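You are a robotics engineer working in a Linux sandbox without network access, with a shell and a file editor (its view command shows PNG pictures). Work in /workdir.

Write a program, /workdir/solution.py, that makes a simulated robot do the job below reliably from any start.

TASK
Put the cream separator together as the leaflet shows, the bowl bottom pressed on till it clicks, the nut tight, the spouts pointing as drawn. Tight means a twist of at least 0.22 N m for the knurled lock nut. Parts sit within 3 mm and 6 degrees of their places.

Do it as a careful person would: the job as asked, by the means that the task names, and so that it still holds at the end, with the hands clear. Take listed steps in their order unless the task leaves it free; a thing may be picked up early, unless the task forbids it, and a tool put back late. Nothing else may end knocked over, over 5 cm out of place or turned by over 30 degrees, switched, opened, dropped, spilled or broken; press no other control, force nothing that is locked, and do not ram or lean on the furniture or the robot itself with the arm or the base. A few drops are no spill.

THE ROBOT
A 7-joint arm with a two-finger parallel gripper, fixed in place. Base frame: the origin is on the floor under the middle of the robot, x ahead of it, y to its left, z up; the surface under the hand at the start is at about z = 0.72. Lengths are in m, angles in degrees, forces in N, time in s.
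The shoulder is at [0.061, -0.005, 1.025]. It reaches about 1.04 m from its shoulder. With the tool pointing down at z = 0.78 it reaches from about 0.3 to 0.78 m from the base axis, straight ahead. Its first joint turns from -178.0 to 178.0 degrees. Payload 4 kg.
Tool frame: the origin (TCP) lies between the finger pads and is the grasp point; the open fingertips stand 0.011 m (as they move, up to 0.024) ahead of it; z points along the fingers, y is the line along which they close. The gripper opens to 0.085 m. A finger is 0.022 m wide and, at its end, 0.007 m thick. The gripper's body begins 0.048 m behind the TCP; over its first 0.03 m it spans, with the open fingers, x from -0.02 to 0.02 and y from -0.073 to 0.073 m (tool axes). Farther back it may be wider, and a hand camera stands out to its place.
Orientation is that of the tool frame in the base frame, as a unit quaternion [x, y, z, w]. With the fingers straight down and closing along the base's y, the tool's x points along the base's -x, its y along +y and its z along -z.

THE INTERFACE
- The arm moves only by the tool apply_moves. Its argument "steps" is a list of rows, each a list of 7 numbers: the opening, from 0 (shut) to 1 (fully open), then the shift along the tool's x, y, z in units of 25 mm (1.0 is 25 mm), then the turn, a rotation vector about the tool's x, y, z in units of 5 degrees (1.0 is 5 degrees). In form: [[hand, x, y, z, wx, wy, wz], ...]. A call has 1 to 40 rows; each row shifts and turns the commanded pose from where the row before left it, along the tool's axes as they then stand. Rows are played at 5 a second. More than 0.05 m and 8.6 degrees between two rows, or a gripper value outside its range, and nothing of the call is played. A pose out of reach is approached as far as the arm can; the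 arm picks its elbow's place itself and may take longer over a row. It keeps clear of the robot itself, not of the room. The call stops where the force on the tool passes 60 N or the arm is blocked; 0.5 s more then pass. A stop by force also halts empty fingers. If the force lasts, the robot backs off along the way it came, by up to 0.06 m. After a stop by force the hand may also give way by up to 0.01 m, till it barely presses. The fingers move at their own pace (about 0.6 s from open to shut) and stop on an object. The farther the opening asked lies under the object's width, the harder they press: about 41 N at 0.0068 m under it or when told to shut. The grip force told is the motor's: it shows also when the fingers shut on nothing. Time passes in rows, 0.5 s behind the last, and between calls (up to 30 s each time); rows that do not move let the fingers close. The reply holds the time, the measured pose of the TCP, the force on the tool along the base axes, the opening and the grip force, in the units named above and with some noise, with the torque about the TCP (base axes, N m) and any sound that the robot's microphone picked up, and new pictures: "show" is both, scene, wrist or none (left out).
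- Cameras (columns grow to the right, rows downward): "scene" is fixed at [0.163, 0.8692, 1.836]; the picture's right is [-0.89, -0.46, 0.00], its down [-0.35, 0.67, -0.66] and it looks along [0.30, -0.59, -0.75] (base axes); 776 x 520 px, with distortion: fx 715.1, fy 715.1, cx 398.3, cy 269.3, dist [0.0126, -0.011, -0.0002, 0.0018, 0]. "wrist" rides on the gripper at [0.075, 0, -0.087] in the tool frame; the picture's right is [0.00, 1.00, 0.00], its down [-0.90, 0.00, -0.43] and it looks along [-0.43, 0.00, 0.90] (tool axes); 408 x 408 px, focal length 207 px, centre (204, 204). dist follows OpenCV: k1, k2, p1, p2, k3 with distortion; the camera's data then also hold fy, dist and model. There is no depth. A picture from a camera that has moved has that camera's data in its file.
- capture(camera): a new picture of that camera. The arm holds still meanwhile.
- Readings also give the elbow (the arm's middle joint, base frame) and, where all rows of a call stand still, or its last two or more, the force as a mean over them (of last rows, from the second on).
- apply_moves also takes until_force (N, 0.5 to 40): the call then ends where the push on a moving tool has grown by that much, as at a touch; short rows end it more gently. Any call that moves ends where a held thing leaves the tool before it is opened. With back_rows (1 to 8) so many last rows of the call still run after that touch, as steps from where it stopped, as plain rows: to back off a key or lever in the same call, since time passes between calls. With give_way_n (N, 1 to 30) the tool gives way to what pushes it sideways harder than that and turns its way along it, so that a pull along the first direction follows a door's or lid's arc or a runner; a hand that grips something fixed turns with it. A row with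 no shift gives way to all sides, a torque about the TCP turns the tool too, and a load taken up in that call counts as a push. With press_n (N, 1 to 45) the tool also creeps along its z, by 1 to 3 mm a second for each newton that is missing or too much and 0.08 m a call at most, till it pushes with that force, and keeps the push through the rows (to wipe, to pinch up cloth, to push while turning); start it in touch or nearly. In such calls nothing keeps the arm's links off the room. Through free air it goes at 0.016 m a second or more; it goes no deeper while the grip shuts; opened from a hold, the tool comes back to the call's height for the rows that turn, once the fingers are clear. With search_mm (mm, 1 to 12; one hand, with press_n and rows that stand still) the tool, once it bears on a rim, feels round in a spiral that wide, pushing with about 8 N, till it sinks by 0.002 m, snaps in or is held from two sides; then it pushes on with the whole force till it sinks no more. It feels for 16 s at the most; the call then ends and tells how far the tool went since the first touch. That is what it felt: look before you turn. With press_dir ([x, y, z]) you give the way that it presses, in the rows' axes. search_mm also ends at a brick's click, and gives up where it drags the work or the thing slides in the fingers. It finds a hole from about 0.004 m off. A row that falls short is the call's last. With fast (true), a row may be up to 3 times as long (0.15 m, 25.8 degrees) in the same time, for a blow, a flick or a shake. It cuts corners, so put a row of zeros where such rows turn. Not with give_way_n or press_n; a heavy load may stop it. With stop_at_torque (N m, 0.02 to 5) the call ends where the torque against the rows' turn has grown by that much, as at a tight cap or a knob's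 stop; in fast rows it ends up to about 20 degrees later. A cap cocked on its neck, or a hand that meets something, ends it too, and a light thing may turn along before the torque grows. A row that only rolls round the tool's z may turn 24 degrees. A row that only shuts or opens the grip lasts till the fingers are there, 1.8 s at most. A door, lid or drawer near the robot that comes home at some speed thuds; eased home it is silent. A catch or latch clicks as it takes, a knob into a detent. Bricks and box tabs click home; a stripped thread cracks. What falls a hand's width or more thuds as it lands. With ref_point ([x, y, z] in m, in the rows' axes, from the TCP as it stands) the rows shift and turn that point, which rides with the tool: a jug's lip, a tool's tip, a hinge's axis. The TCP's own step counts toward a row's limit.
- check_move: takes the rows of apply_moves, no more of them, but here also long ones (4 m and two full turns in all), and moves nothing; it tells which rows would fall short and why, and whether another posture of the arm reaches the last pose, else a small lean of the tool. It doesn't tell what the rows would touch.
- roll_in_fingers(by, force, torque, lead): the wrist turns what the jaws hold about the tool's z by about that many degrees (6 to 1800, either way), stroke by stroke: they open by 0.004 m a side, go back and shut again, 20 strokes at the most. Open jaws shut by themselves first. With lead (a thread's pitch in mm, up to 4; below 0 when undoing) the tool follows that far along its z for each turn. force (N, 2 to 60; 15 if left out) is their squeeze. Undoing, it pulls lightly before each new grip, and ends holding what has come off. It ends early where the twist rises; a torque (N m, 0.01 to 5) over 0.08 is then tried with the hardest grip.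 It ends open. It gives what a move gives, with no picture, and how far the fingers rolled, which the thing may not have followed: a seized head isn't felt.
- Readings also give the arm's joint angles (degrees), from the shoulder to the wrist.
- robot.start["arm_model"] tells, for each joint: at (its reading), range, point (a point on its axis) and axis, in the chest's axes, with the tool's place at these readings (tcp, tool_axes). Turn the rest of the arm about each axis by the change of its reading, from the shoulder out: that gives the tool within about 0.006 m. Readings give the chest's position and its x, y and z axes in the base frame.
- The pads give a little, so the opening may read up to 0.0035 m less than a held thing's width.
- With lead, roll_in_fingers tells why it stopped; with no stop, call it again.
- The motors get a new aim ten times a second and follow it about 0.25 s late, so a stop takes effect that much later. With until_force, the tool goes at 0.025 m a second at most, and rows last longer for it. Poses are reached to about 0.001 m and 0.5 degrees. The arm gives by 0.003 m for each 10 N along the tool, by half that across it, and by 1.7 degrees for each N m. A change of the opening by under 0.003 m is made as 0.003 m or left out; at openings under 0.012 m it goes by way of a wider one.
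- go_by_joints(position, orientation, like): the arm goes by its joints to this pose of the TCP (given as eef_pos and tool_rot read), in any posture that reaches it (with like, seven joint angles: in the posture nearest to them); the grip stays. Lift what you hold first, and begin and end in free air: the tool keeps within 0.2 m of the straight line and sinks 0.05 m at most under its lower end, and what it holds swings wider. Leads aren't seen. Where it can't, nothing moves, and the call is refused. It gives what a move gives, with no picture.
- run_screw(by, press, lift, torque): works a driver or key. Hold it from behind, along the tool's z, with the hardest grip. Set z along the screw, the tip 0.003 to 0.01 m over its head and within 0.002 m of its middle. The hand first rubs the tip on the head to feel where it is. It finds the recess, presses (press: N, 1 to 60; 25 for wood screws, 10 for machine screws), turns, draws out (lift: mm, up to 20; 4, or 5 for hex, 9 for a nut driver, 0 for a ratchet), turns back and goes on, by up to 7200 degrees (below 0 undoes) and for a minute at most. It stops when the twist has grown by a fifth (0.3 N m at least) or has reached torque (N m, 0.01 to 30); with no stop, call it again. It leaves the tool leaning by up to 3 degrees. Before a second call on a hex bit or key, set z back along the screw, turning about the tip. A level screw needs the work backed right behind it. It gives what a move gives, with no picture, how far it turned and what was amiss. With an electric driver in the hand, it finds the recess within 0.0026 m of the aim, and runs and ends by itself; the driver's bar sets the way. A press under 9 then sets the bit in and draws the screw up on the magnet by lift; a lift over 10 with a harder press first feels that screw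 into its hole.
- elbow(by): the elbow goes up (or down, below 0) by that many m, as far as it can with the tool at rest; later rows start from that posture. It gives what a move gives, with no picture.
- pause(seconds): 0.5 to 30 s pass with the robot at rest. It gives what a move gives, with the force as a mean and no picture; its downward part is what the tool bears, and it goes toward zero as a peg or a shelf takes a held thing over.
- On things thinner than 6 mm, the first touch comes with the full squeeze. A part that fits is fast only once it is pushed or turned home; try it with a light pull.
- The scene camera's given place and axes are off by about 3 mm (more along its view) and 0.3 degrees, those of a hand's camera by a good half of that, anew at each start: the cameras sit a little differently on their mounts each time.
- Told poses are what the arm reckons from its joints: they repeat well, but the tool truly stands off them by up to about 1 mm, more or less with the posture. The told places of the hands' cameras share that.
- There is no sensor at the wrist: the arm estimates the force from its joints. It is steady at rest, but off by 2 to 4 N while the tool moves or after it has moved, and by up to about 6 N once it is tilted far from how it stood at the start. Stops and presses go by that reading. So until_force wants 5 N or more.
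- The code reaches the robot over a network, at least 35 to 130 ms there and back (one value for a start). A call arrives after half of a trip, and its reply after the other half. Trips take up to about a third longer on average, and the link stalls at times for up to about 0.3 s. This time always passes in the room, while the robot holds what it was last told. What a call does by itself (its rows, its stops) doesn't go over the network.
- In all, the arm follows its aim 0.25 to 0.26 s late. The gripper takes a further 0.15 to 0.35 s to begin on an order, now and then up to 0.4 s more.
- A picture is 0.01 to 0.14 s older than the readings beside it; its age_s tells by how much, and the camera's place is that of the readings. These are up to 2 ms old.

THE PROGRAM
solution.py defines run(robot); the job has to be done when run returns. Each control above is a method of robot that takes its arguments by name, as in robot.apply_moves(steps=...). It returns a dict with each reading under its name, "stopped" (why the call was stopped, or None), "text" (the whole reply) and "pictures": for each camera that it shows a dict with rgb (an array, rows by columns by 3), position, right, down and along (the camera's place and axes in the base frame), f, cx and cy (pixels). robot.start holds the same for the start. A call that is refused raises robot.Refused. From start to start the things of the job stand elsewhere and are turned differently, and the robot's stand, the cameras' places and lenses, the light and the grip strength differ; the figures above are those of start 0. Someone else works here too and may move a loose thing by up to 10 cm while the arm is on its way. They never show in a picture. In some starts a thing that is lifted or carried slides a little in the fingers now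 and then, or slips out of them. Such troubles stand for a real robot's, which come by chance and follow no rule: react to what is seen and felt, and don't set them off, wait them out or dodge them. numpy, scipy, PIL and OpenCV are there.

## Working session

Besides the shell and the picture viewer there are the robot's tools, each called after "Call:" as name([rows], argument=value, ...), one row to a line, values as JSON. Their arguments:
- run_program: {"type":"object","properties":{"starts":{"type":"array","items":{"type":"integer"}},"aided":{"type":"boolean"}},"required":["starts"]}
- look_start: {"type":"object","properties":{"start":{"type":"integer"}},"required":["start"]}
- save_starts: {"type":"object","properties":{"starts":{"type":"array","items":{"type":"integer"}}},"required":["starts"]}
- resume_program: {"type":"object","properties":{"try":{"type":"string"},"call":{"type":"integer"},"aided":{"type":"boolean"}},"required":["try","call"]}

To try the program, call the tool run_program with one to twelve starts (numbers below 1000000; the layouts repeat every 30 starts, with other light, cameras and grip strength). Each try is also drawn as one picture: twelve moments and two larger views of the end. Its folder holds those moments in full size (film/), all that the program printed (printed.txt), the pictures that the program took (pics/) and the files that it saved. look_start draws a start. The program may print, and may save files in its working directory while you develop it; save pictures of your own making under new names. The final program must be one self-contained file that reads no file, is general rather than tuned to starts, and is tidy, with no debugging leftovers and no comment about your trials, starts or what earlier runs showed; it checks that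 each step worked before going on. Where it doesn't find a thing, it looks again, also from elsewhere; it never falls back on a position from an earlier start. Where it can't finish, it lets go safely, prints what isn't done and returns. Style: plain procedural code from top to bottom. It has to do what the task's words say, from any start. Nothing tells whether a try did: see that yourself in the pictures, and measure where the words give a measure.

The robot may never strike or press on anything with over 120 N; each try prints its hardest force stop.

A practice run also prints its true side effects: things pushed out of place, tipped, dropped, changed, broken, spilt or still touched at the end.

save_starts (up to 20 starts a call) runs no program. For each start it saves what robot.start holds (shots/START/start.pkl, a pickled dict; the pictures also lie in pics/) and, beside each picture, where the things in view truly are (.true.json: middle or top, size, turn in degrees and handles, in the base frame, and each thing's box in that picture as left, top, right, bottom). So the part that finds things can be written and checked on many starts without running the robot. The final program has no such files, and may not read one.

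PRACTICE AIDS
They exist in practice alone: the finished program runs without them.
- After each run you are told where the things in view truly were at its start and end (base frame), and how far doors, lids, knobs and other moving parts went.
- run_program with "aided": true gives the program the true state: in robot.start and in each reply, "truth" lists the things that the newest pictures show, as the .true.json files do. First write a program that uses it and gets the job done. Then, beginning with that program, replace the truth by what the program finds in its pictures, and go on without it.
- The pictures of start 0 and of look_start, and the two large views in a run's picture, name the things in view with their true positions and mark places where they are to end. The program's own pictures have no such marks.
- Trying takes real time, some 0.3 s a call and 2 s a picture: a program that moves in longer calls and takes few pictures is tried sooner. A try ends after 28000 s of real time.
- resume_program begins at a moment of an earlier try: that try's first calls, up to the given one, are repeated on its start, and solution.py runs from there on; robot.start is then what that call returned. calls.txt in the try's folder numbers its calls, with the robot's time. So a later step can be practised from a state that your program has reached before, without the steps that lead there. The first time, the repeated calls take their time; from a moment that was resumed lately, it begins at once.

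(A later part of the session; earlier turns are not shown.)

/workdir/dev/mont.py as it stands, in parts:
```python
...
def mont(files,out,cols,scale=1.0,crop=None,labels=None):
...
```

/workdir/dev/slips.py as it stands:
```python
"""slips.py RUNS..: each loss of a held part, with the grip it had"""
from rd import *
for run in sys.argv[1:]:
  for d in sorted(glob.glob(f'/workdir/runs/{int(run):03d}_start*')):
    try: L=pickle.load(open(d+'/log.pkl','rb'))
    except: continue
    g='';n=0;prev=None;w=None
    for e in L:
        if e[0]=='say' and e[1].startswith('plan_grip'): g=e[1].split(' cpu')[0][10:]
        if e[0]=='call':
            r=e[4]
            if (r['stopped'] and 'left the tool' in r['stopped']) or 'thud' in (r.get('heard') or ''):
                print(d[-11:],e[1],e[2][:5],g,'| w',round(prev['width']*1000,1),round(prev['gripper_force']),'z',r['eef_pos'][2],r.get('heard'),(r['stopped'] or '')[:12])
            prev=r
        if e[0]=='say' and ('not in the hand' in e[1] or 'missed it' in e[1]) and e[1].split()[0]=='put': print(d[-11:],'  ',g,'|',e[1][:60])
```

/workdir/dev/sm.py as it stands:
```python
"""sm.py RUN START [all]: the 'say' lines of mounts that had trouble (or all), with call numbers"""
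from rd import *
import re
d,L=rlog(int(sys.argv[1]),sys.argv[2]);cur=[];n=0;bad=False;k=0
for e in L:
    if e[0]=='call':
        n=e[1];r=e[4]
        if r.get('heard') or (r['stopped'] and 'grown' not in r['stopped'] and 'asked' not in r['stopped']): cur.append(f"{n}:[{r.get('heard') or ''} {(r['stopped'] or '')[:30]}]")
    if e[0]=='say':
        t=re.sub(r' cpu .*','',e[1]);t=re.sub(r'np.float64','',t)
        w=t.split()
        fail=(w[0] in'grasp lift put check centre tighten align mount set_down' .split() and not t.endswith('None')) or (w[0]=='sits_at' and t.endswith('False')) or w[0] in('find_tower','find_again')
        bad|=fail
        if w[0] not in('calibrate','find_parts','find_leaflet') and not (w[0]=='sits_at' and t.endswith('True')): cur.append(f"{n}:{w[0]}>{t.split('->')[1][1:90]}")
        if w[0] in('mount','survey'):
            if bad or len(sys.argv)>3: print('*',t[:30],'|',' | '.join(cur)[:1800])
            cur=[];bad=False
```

```bash
cd /workdir/dev; python3 rd.py 48 91 74 96 | cut -c1-230 | head -50; python3 slips.py 46 47 48 | cut -c1-150
```

```text
74 apply t186 (442.9,234.1,758.6) l0.3 h89.5 F[-1, 0, 1] w12.3/0 {'until_force': 7} stopped in row 3: the force on the tool changed by as much as was asked; the commanded pose now lies on the row's line, as far along as the tool g
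75 apply t188 (442.9,234.1,758.6) l0.3 h89.5 F[0, 0, 1] w5.9/35   mean force=[-0.49, 0.26, 1.28]
  # grasp rubber ring -> None cpu 1.3
76 apply t190 (443.0,233.9,789.6) l0.2 h89.5 F[0, 0, -1] w5.9/34 {'until_force': 20} 
77 apply t191 (443.4,234.2,829.0) l0.2 h89.5 F[-1, 0, -1] w5.9/35  
    fit rubber ring v[78] q0.82 (470.4,234.0,804.8) l0.1 h179.5 d[-0.7, 0.0, 0.3] err[0.4, 0.0, -0.2] z805.0 tilt0
    fit rubber ring v[78] q0.80 (470.2,234.3,805.3) l0.9 h179.5 d[-0.9, 0.3, 0.8] err[0.2, 0.3, 0.3] z805.0 tilt0
    fit rubber ring v[78] q0.83 (469.9,234.7,805.9) l1.3 h179.6 d[-1.2, 0.7, 1.4] err[-0.1, 0.6, 0.9] z805.0 tilt0
  # lift rubber ring -> None cpu 0.1
79 go_by t193 (443.5,233.6,900.1) l0.2 h89.5 F[0, 1, -1] w5.9/34  
80 go_by t196 (588.5,32.8,931.6) l0.4 h12.3 F[0, -2, -1] w0.0/28  the held thing left the tool; the commanded pose is now the measured one heard=thud
  # put rubber ring -> the held thing left the tool; the commanded pose is now the measured one cpu 1.5
81 apply t198 (588.1,35.5,932.4) l0.7 h12.9 F[-1, 0, -1] w12.9/0   mean force=[-0.91, 0.23, -0.98] heard=thud, thud
82 apply t199 (588.1,35.5,972.5) l0.7 h12.9 F[-1, 0, 0] w12.9/0  
83 apply t201 (588.2,35.5,972.2) l0.7 h12.9 F[-1, 0, 0] w85.1/0   mean force=[-1.25, -0.19, -0.35]
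84 go_by t203 (501.1,-28.7,1020.0) l20.1 h-3.0 F[-1, 0, 0] w85.1/0  
86 go_by t206 (585.8,-133.3,1019.6) l10.1 h-13.7 F[-2, 1, -1] w85.1/0  
88 go_by t210 (670.8,-36.5,1019.3) l0.2 h-3.1 F[-1, 0, 0] w85.1/0  
90 go_by t213 (595.9,66.9,1019.9) l10.0 h7.9 F[1, -1, -1] w85.1/0  
  # candidates base -> [(0.51, '(630.6,-33.9,719.8)l1.3h-180'), (0.33, '(630.5,-32.6,722.8)l7.7h-180')] cpu 5.3
    fit base v[85, 87, 89, 91] q0.51 (630.6,-33.9,719.8) l1.3 h-179.9 d[-0.0, 0.0, 0.0] err[0.5, -0.0, -0.2] z720.0 tilt0
    fit base v[85, 87, 89, 91] q0.48 (630.6,-34.7,720.1) l0.2 h180.0 d[-0.2, -0.0, 0.0] err[0.6, 0.1, 0.1] z720.0 tilt0
  # find_tower  -> True cpu 7.9
92 go_by t224 (500.6,-27.9,923.8) l20.2 h-2.8 F[0, -1, 1] w85.1/0  
94 go_by t227 (585.1,-132.7,923.5) l9.9 h-13.7 F[-2, 0, -1] w85.1/0  
96 go_by t230 (670.6,-36.4,923.1) l0.3 h-2.7 F[-1, 2, -1] w85.1/0  
046_start60 56 apply rubber ring -> w6 d4.5 (28.4,-0.0,22.1)l0.0h-90 | w 6.0 38 z 0.8293 None stopped in r
046_start60 291 go_by bowl hood -> w60 d8 (-0.0,-0.0,26.8)l0.0h-170 | w 59.2 38 z 0.9317 thud the held thi
046_start60 441 apply float chamber -> w4 d11 (-18.1,-49.8,39.5)l0.0h160 | w 4.4 36 z 0.796 None stopped in r
046_start60 579 go_by tap pin -> w19 d9 (0.0,0.0,102.4)l0.0h-140 | w 20.0 33 z 1.1392 thud the held thi
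046_start65 80 go_by rubber ring -> w6 d4.5 (28.4,-0.0,22.1)l0.0h-90 | w 6.1 57 z 0.8709 None the held thi
046_start65 322 apply bowl hood -> w60 d8 (-0.0,-0.0,26.8)l0.0h-170 | w 59.3 45 z 0.8246 None stopped in r
046_start65 375 apply lock nut -> w32 d3.5 (0.0,0.0,26.0)l0.0h-170 | w 32.3 46 z 0.7766 None stopped in r
47_start100 462 go_by tap pin -> w19 d9 (0.0,0.0,102.4)l0.0h-140 | w 20.0 34 z 1.09 thud the held thi
47_start102 338 apply skim milk spout -> w4 d8 (34.1,-40.6,86.5)l0.0h-140 | w 4.6 44 z 0.8833 None stopped in r
47_start102    float -> w56 d6 (-14.2,2.5,6.5)l120.0h-10 | put float -> the fingers missed it cpu 11.6
47_start107 378 go_by float chamber -> w4 d11 (-6.8,-52.6,40.2)l30.0h170 | w 4.8 58 z 0.901 thud the held thi
047_start82 116 go_by cone disc -> w50 d8 (0.0,0.0,13.9)l0.0h-110 | w 49.6 30 z 0.925 None the held thi
048_start85 337 apply skim milk spout -> w4 d8 (26.5,-45.9,86.5)l0.0h-150 | w 5.9 0 z 0.8605 None stopped in r
048_start87 399 apply float chamber -> w4 d11 (18.1,49.8,39.5)l0.0h160 | w 3.5 28 z 0.7901 None stopped in r
048_start88 259 go_by bowl hood -> w60 d8 (-0.0,-0.0,26.8)l0.0h-150 | w 60.1 44 z 0.8507 None the held thi
048_start88 348 apply skim milk spout -> w4 d8 (34.1,-40.6,86.5)l0.0h-140 | w 3.9 41 z 0.8836 None stopped in r
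048_start88 349 apply skim milk spout -> w4 d8 (34.1,-40.6,86.5)l0.0h-140 | w 0.0 36 z 0.8835 thud, thud 
048_start91 80 go_by rubber ring -> w6 d4.5 (28.4,-0.0,22.1)l0.0h-90 | w 5.9 34 z 0.9316 thud the held thi
048_start91 81 apply rubber ring -> w6 d4.5 (28.4,-0.0,22.1)l0.0h-90 | w 0.0 28 z 0.9324 thud, thud 
```

```bash
cd /workdir/dev; python3 rd.py 48 85 333 340 | cut -c1-230 | grep -v "^    fit" | head -30; python3 sm.py 48 119 | cut -c1-700; python3 sm.py 48 84 | cut -c1-900; python3 sm.py 48 87 | cut -c1-700
```

```text
333 apply t743 (495.8,-145.7,833.6) l0.3 h29.5 F[-2, 0, 3] w14.0/0 {'until_force': 12} 
334 apply t745 (495.5,-145.9,813.1) l0.3 h29.5 F[-1, -2, 1] w14.0/0 {'until_force': 7} 
335 apply t746 (495.5,-145.8,813.1) l0.3 h29.5 F[-1, -2, 2] w3.6/31   mean force=[-0.82, -2.1, 1.47]
  # grasp skim milk spout -> None cpu 15.7
336 apply t748 (494.9,-145.8,843.6) l0.3 h29.5 F[0, 0, -1] w5.9/0 {'until_force': 20} 
337 apply t749 (495.8,-145.8,860.5) l0.2 h29.5 F[-1, -2, -1] w0.0/27  stopped in row 2: the held thing left the tool; the commanded pose is now the measured one
  # lift skim milk spout -> stopped in row 2: the held thing left the tool; the commanded pose is now the measured one cpu 0.0
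  # put skim milk spout -> stopped in row 2: the held thing left the tool; the commanded pose is now the measured one cpu 15.7
338 apply t750 (495.8,-145.8,860.5) l0.2 h29.5 F[-1, -2, -2] w14.0/0   mean force=[-1.16, -1.48, -1.5]
339 apply t752 (496.0,-146.0,900.5) l0.1 h29.5 F[-1, -1, -1] w14.0/0  
340 apply t753 (496.0,-146.0,900.4) l0.2 h29.5 F[-2, 0, -1] w85.1/0   mean force=[-1.69, -0.22, -0.91]
* mount skim milk spout -> None | 306:plan_grip>w4 d8 (49.8,18.2,86.5)l0.0h-70 | 311:plan_grip>w4 d8 (49.8,18.1,86.5)l0.0h-70 | 316:grasp>the fingers met something | 316:put>the fingers met something | 326:candidates>[(0.42, '(531.0,112.4,721.4)l1.2h180')] | 326:find_tower>True | 334:candidates>[(0.76, '(366.2,64.8,720.6)l0.9h102')] | 334:candidates>[] | 334:find_again>True | 334:plan_grip>w4 d8 (-45.9,26.5,86.5)l0.0h-120 | 337:plan_grip>w4 d8 (-45.9,26.5,86.5)l0.0h-120 | 342:grasp>None | 345:lift>None | 355:put>None | 358:check>None | 360:turned_to_mark>('(531.4,113.6,798.4)l1.2h91', (90.6), (0.75)) | 360:align>None | 360:mount>None
* mount float -> None | 388:turned_to_mark>('(629.4,116.2,797.6)l0.4h90', (90.5), (0.71)) | 390:turned_to_mark>('(629.6,116.4,867.8)l0.5h-179', (-179.1), (0.78)) | 390:plan_grip>w56 d6 (5.8,2.1,22.2)l45.0h-160 | 394:plan_grip>w56 d6 (4.7,4.0,22.2)l45.0h-140 | 399:grasp>None | 402:lift>None | 402:plan_setting_down>(15.7, '(480.3,-133.3,728.0)l0.0h180') | 407:set_down>it was set down to be taken anew | 407:put>it was set down to be taken anew | 417:candidates>[(0.75, '(629.7,115.8,889.5)l0.5h0')] | 417:find_tower>True | 425:candidates>[(0.87, '(479.8,-132.7,726.2)l3.0h-0')] | 425:candidates>[(0.3, '(611.0,-17.8,757.0)l84.6h-2'), (0.27, '(588.5,-18.8,755.7)l84.7h-2'), (0.25, '(60 | 425:candidates>[(0.77, '(479.6,-133.2,741.6)l178.0h-117'), (0.37, '(602.2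,19.5,784.4)l126.4h-21')] | 433:find_again>True | 433:plan_grip>w56 d6 (-0.0,0.0,22.7)l0.0h-20 | 436:plan_grip>w56 d6 (0.0,-0.0,22.7)l0.0h-
* mount lock nut -> None | 277:plan_grip>w32 d3.5 (-1.2,0.7,26.0)l0.0h150 | 282:plan_grip>w32 d3.5 (-0.0,0.0,26.0)l0.0h150 | 284:grasp>it is not where it was | 284:put>it is not where it was | 294:candidates>[(0.49, '(580.9,-85.6,722.0)l1.2h-180')] | 294:find_tower>True | 302:candidates>[(0.9, '(649.7,308.6,726.7)l1.4h-0'), (0.28, '(791.5,359.2,767.4)l52.3h-2')] | 302:candidates>[(0.9, '(649.4,309.3,726.4)l6.4h-1')] | 302:candidates>[(0.72, '(649.8,308.2,738.8)l179.1h-136')] | 302:find_again>True | 302:plan_grip>w32 d3.5 (0.0,0.0,26.0)l0.0h50 | 305:plan_grip>w32 d3.5 (0.0,0.0,26.0)l0.0h50 | 310:grasp>None | 313:lift>None | 321:put>None | 324:check>None | 335:check>None | 335:tighten>None | 3
* mount float chamber -> None | 388:turned_to_mark>('(579.9,-84.5,798.6)l0.4h90', (89.8), (0.75)) | 388:plan_grip>w4 d11 (18.2,49.8,39.5)l0.0h160 | 393:plan_grip>w4 d11 (18.1,49.8,39.5)l0.0h160 | 398:grasp>None | 399:[ stopped in row 4: the held thi] | 400:lift>it did not come along | 400:put>it did not come along | 411:candidates>[(0.74, '(581.4,-86.0,867.8)l0.1h179')] | 411:find_tower>True | 419:candidates>[(0.91, '(421.5,-95.3,719.5)l0.2h-0')] | 419:candidates>[(0.4, '(544.4,-223.9,790.3)l106.0h0'), (0.33, '(567.9,-154.1,780.2)l73.6h0'), (0.33, '(5 | 419:find_again>True | 419:plan_grip>w4 d11 (-34.1,40.6,39.5)l0.0h40 | 422:plan_grip>w4 d11 (-34.1,40.6,39.5)l0.0h40 | 427:grasp>None | 429:a
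```

Call:
save_starts(starts=[200,201,202,203,204,205,206,207,208,209,210,211,212,213,214,215,216,217,218,219])

```text
shots/200: start.pkl, pics/000_scene.true.json, pics/000_wrist.true.json
shots/201: start.pkl, pics/000_scene.true.json, pics/000_wrist.true.json
shots/202: start.pkl, pics/000_scene.true.json, pics/000_wrist.true.json
shots/203: start.pkl, pics/000_scene.true.json, pics/000_wrist.true.json
shots/204: start.pkl, pics/000_scene.true.json, pics/000_wrist.true.json
shots/205: start.pkl, pics/000_scene.true.json, pics/000_wrist.true.json
shots/206: start.pkl, pics/000_scene.true.json, pics/000_wrist.true.json
shots/207: start.pkl, pics/000_scene.true.json, pics/000_wrist.true.json
shots/208: start.pkl, pics/000_scene.true.json, pics/000_wrist.true.json
shots/209: start.pkl, pics/000_scene.true.json, pics/000_wrist.true.json
shots/210: start.pkl, pics/000_scene.true.json, pics/000_wrist.true.json
shots/211: start.pkl, pics/000_scene.true.json, pics/000_wrist.true.json
shots/212: start.pkl, pics/000_scene.true.json, pics/000_wrist.true.json
shots/213: start.pkl, pics/000_scene.true.json, pics/000_wrist.true.json
shots/214: start.pkl, pics/000_scene.true.json, pics/000_wrist.true.json
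shots/215: start.pkl, pics/000_scene.true.json, pics/000_wrist.true.json
shots/216: start.pkl, pics/000_scene.true.json, pics/000_wrist.true.json
shots/217: start.pkl, pics/000_scene.true.json, pics/000_wrist.true.json
shots/218: start.pkl, pics/000_scene.true.json, pics/000_wrist.true.json
shots/219: start.pkl, pics/000_scene.true.json, pics/000_wrist.true.json
```

```bash
cd /workdir; ls shots | wc -l; ls shots/200 shots/200/pics; df -h /workdir | tail -1
```

```text
50
shots/200:
pics
start.pkl

shots/200/pics:
000_scene.json
000_scene.png
000_scene.true.json
000_wrist.json
000_wrist.png
000_wrist.true.json
/dev/vda        252G  4.7G   77G   6% /
```

Call:
save_starts(starts=[220,221,222,223,224,225,226,227,228,229,230,231,232,233,234,235,236,237,238,239])

```text
shots/220: start.pkl, pics/000_scene.true.json, pics/000_wrist.true.json
shots/221: start.pkl, pics/000_scene.true.json, pics/000_wrist.true.json
shots/222: start.pkl, pics/000_scene.true.json, pics/000_wrist.true.json
shots/223: start.pkl, pics/000_scene.true.json, pics/000_wrist.true.json
shots/224: start.pkl, pics/000_scene.true.json, pics/000_wrist.true.json
shots/225: start.pkl, pics/000_scene.true.json, pics/000_wrist.true.json
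shots/226: start.pkl, pics/000_scene.true.json, pics/000_wrist.true.json
shots/227: start.pkl, pics/000_scene.true.json, pics/000_wrist.true.json
shots/228: start.pkl, pics/000_scene.true.json, pics/000_wrist.true.json
shots/229: start.pkl, pics/000_scene.true.json, pics/000_wrist.true.json
shots/230: start.pkl, pics/000_scene.true.json, pics/000_wrist.true.json
shots/231: start.pkl, pics/000_scene.true.json, pics/000_wrist.true.json
shots/232: start.pkl, pics/000_scene.true.json, pics/000_wrist.true.json
shots/233: start.pkl, pics/000_scene.true.json, pics/000_wrist.true.json
shots/234: start.pkl, pics/000_scene.true.json, pics/000_wrist.true.json
shots/235: start.pkl, pics/000_scene.true.json, pics/000_wrist.true.json
shots/236: start.pkl, pics/000_scene.true.json, pics/000_wrist.true.json
shots/237: start.pkl, pics/000_scene.true.json, pics/000_wrist.true.json
shots/238: start.pkl, pics/000_scene.true.json, pics/000_wrist.true.json
shots/239: start.pkl, pics/000_scene.true.json, pics/000_wrist.true.json
```

Call:
save_starts(starts=[240,241,242,243,244,245,246,247,248,249,250,251,252,253,254,255,256,257,258,259])

```text
shots/240: start.pkl, pics/000_scene.true.json, pics/000_wrist.true.json
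shots/241: start.pkl, pics/000_scene.true.json, pics/000_wrist.true.json
shots/242: start.pkl, pics/000_scene.true.json, pics/000_wrist.true.json
shots/243: start.pkl, pics/000_scene.true.json, pics/000_wrist.true.json
shots/244: start.pkl, pics/000_scene.true.json, pics/000_wrist.true.json
shots/245: start.pkl, pics/000_scene.true.json, pics/000_wrist.true.json
shots/246: start.pkl, pics/000_scene.true.json, pics/000_wrist.true.json
shots/247: start.pkl, pics/000_scene.true.json, pics/000_wrist.true.json
shots/248: start.pkl, pics/000_scene.true.json, pics/000_wrist.true.json
shots/249: start.pkl, pics/000_scene.true.json, pics/000_wrist.true.json
shots/250: start.pkl, pics/000_scene.true.json, pics/000_wrist.true.json
shots/251: start.pkl, pics/000_scene.true.json, pics/000_wrist.true.json
shots/252: start.pkl, pics/000_scene.true.json, pics/000_wrist.true.json
shots/253: start.pkl, pics/000_scene.true.json, pics/000_wrist.true.json
shots/254: start.pkl, pics/000_scene.true.json, pics/000_wrist.true.json
shots/255: start.pkl, pics/000_scene.true.json, pics/000_wrist.true.json
shots/256: start.pkl, pics/000_scene.true.json, pics/000_wrist.true.json
shots/257: start.pkl, pics/000_scene.true.json, pics/000_wrist.true.json
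shots/258: start.pkl, pics/000_scene.true.json, pics/000_wrist.true.json
shots/259: start.pkl, pics/000_scene.true.json, pics/000_wrist.true.json
```

Call:
save_starts(starts=[260,261,262,263,264,265,266,267,268,269,270,271,272,273,274,275,276,277,278,279])

```text
shots/260: start.pkl, pics/000_scene.true.json, pics/000_wrist.true.json
shots/261: start.pkl, pics/000_scene.true.json, pics/000_wrist.true.json
shots/262: start.pkl, pics/000_scene.true.json, pics/000_wrist.true.json
shots/263: start.pkl, pics/000_scene.true.json, pics/000_wrist.true.json
shots/264: start.pkl, pics/000_scene.true.json, pics/000_wrist.true.json
shots/265: start.pkl, pics/000_scene.true.json, pics/000_wrist.true.json
shots/266: start.pkl, pics/000_scene.true.json, pics/000_wrist.true.json
shots/267: start.pkl, pics/000_scene.true.json, pics/000_wrist.true.json
shots/268: start.pkl, pics/000_scene.true.json, pics/000_wrist.true.json
shots/269: start.pkl, pics/000_scene.true.json, pics/000_wrist.true.json
shots/270: start.pkl, pics/000_scene.true.json, pics/000_wrist.true.json
shots/271: start.pkl, pics/000_scene.true.json, pics/000_wrist.true.json
shots/272: start.pkl, pics/000_scene.true.json, pics/000_wrist.true.json
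shots/273: start.pkl, pics/000_scene.true.json, pics/000_wrist.true.json
shots/274: start.pkl, pics/000_scene.true.json, pics/000_wrist.true.json
shots/275: start.pkl, pics/000_scene.true.json, pics/000_wrist.true.json
shots/276: start.pkl, pics/000_scene.true.json, pics/000_wrist.true.json
shots/277: start.pkl, pics/000_scene.true.json, pics/000_wrist.true.json
shots/278: start.pkl, pics/000_scene.true.json, pics/000_wrist.true.json
shots/279: start.pkl, pics/000_scene.true.json, pics/000_wrist.true.json
```

Call:
save_starts(starts=[280,281,282,283,284,285,286,287,288,289,290,291,292,293,294,295,296,297,298,299])

```text
shots/280: start.pkl, pics/000_scene.true.json, pics/000_wrist.true.json
shots/281: start.pkl, pics/000_scene.true.json, pics/000_wrist.true.json
shots/282: start.pkl, pics/000_scene.true.json, pics/000_wrist.true.json
shots/283: start.pkl, pics/000_scene.true.json, pics/000_wrist.true.json
shots/284: start.pkl, pics/000_scene.true.json, pics/000_wrist.true.json
shots/285: start.pkl, pics/000_scene.true.json, pics/000_wrist.true.json
shots/286: start.pkl, pics/000_scene.true.json, pics/000_wrist.true.json
shots/287: start.pkl, pics/000_scene.true.json, pics/000_wrist.true.json
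shots/288: start.pkl, pics/000_scene.true.json, pics/000_wrist.true.json
shots/289: start.pkl, pics/000_scene.true.json, pics/000_wrist.true.json
shots/290: start.pkl, pics/000_scene.true.json, pics/000_wrist.true.json
shots/291: start.pkl, pics/000_scene.true.json, pics/000_wrist.true.json
shots/292: start.pkl, pics/000_scene.true.json, pics/000_wrist.true.json
shots/293: start.pkl, pics/000_scene.true.json, pics/000_wrist.true.json
shots/294: start.pkl, pics/000_scene.true.json, pics/000_wrist.true.json
shots/295: start.pkl, pics/000_scene.true.json, pics/000_wrist.true.json
shots/296: start.pkl, pics/000_scene.true.json, pics/000_wrist.true.json
shots/297: start.pkl, pics/000_scene.true.json, pics/000_wrist.true.json
shots/298: start.pkl, pics/000_scene.true.json, pics/000_wrist.true.json
shots/299: start.pkl, pics/000_scene.true.json, pics/000_wrist.true.json
```

Call:
save_starts(starts=[300,301,302,303,304,305,306,307,308,309,310,311,312,313,314,315,316,317,318,319])

```text
shots/300: start.pkl, pics/000_scene.true.json, pics/000_wrist.true.json
shots/301: start.pkl, pics/000_scene.true.json, pics/000_wrist.true.json
shots/302: start.pkl, pics/000_scene.true.json, pics/000_wrist.true.json
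shots/303: start.pkl, pics/000_scene.true.json, pics/000_wrist.true.json
shots/304: start.pkl, pics/000_scene.true.json, pics/000_wrist.true.json
shots/305: start.pkl, pics/000_scene.true.json, pics/000_wrist.true.json
shots/306: start.pkl, pics/000_scene.true.json, pics/000_wrist.true.json
shots/307: start.pkl, pics/000_scene.true.json, pics/000_wrist.true.json
shots/308: start.pkl, pics/000_scene.true.json, pics/000_wrist.true.json
shots/309: start.pkl, pics/000_scene.true.json, pics/000_wrist.true.json
shots/310: start.pkl, pics/000_scene.true.json, pics/000_wrist.true.json
shots/311: start.pkl, pics/000_scene.true.json, pics/000_wrist.true.json
shots/312: start.pkl, pics/000_scene.true.json, pics/000_wrist.true.json
shots/313: start.pkl, pics/000_scene.true.json, pics/000_wrist.true.json
shots/314: start.pkl, pics/000_scene.true.json, pics/000_wrist.true.json
shots/315: start.pkl, pics/000_scene.true.json, pics/000_wrist.true.json
shots/316: start.pkl, pics/000_scene.true.json, pics/000_wrist.true.json
shots/317: start.pkl, pics/000_scene.true.json, pics/000_wrist.true.json
shots/318: start.pkl, pics/000_scene.true.json, pics/000_wrist.true.json
shots/319: start.pkl, pics/000_scene.true.json, pics/000_wrist.true.json
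```

```bash
cd /workdir/dev; sed -n 1,30p src/d_vision.py; cat > t57.py <<'P'
"""camera traits of saved starts"""
import glob,pickle,numpy as np,cv2
A=[]
for s in range(200,320):
    im=cv2.imread(f'/workdir/shots/{s}/pics/000_wrist.png')[:,:,::-1].astype(np.float32)/255
    g=im.mean(2);top=im[:230].reshape(-1,3)
    noise=np.median(abs(cv2.filter2D(g,-1,np.array([[1,-2,1],[-2,4,-2],[1,-2,1]],np.float32)/6)))*255
    gx=np.hypot(cv2.Sobel(g,-1,1,0),cv2.Sobel(g,-1,0,1));g2=cv2.GaussianBlur(g,(0,0),1.5);gb=np.hypot(cv2.Sobel(g2,-1,1,0),cv2.Sobel(g2,-1,0,1))
    sharp=np.percentile(gx,99.5)/np.percentile(gb,99.5)
    m=np.log(top.mean(0))
    A.append((s,np.median(top.max(1)),(top.max(1)>0.98).mean(),m[0]-m[1],m[2]-m[1],noise,sharp,np.percentile(g,3)))
A=np.array(A);N='bright clip rg bg noise sharp black'.split()
for i,n in enumerate(N):
    o=np.argsort(A[:,i+1]);print(n,'low',[(int(A[j,0]),round(A[j,i+1],2)) for j in o[:4]],'med',round(np.median(A[:,i+1]),2),'high',[(int(A[j,0]),round(A[j,i+1],2)) for j in o[-4:]])
P
python3 t57.py | sed 's/np.float64//g'; cat mont.py
```

```text
def prepare_parts():
    """Adds to each part its size, a raster of its cross-section and points along its edges."""
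    for name, part in PARTS.items():
        solid = np.array(part["solid"], float)
        part["bulk"] = BULK.get(name, [(0, solid[:, 0].max(), 0, solid[:, 1].max())])
        part["radius"], part["height"] = solid.max(0) * MM
        raster = np.zeros((300, 200), np.uint8)
        cv2.fillPoly(raster, [np.int32(np.round(solid * 2 + [0, 4]))], 1)
        part["raster"] = cv2.erode(raster, np.ones((3, 3), np.uint8)) > 0
        points, along = [], []
        for radius, height in part["rims"]:
            ring = circle(radius, height, int(np.clip(2.4 * radius, 16, 96)))
            points.append(ring)
            along.append(np.cross(UP, ring) / radius)
        for a, b in np.array(part.get("lines", []), float):
            length = np.linalg.norm(b - a)
            points.append(np.linspace(a, b, int(np.clip(length / 3, 9, 30)))[1:-1])
            along.append(np.tile((b - a) / length, (len(points[-1]), 1)))
        part["edge"] = np.concatenate([np.full(len(p), i) for i, p in enumerate(points)])
        part["points"], part["along"] = np.vstack(points) * MM, np.vstack(along)


def make_view(picture, tool=None, width=None):
    """A picture with its camera; a wrist picture also has the hand that hides part of it."""
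    axes = np.array([picture["right"], picture["down"], picture["along"]], float).T
    rgb = np.asarray(picture["rgb"], np.float32) / 255
    tone = cv2.GaussianBlur(0.7 * np.arcsin(np.sqrt(0.04 + 0.92 * rgb)), (0, 0), 0.7)
    return dict(told=pose(picture["position"], Rotation.from_matrix(axes).as_matrix()), tool=tool, width=width,
                rgb=rgb, dx=cv2.Scharr(tone, -1, 1, 0) / 32, dy=cv2.Scharr(tone, -1, 0, 1) / 32,
                glare=cv2.erode(np.float32(rgb.min(2) > 0.96), np.ones((3, 3), np.uint8)),
bright low [(222, (0.24)), (274, (0.24)), (211, (0.26)), (277, (0.33))] med 0.61 high [(239, (0.81)), (256, (0.83)), (245, (0.84)), (308, (0.87))]
clip low [(200, (0.0)), (211, (0.0)), (214, (0.0)), (220, (0.0))] med 0.01 high [(299, (0.15)), (223, (0.16)), (240, (0.17)), (239, (0.22))]
rg low [(301, (-0.02)), (260, (-0.01)), (299, (-0.01)), (218, (-0.0))] med 0.07 high [(244, (0.15)), (307, (0.15)), (309, (0.15)), (266, (0.17))]
bg low [(238, (-0.3)), (263, (-0.27)), (266, (-0.26)), (307, (-0.25))] med -0.15 high [(239, (-0.06)), (250, (-0.06)), (256, (-0.04)), (286, (-0.01))]
noise low [(214, (0.22)), (284, (0.22)), (265, (0.22)), (314, (0.22))] med 0.5 high [(225, (0.83)), (236, (0.83)), (243, (0.89)), (296, (0.89))]
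sharp low [(222, (1.48)), (220, (1.5)), (216, (1.5)), (282, (1.51))] med 1.9 high [(279, (2.36)), (238, (2.37)), (212, (2.39)), (274, (2.41))]
black low [(211, (0.02)), (238, (0.02)), (253, (0.02)), (274, (0.02))] med 0.03 high [(223, (0.06)), (290, (0.06)), (287, (0.07)), (265, (0.08))]
import sys,cv2,numpy as np
def mont(files,out,cols,scale=1.0,crop=None,labels=None):
    ims=[]
    for i,f in enumerate(files):
        im=cv2.imread(f) if isinstance(f,str) else f
        if crop: im=im[crop[1]:crop[3],crop[0]:crop[2]]
        im=cv2.resize(im,None,fx=scale,fy=scale,interpolation=cv2.INTER_CUBIC if scale>1 else cv2.INTER_AREA)
        if labels: cv2.putText(im,str(labels[i]),(5,18),0,0.6,(0,255,255),2)
        ims.append(im)
    h=max(i.shape[0] for i in ims);w=max(i.shape[1] for i in ims)
    rows=(len(ims)+cols-1)//cols
    o=np.zeros((rows*h,cols*w,3),np.uint8)
    for i,im in enumerate(ims):
        o[i//cols*h:i//cols*h+im.shape[0],i%cols*w:i%cols*w+im.shape[1]]=im
    cv2.imwrite(out,o)
```

```bash
cd /workdir/dev; python3 - <<'P'
from mont import mont
S=[222,274,211,277,239,256,245,308,240,223,299,238,266,286,296,243,220,265]
mont([f'/workdir/shots/{s}/pics/000_wrist.png' for s in S],'m1.png',6,0.6,None,S)
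P
```

```text
(no output)
```

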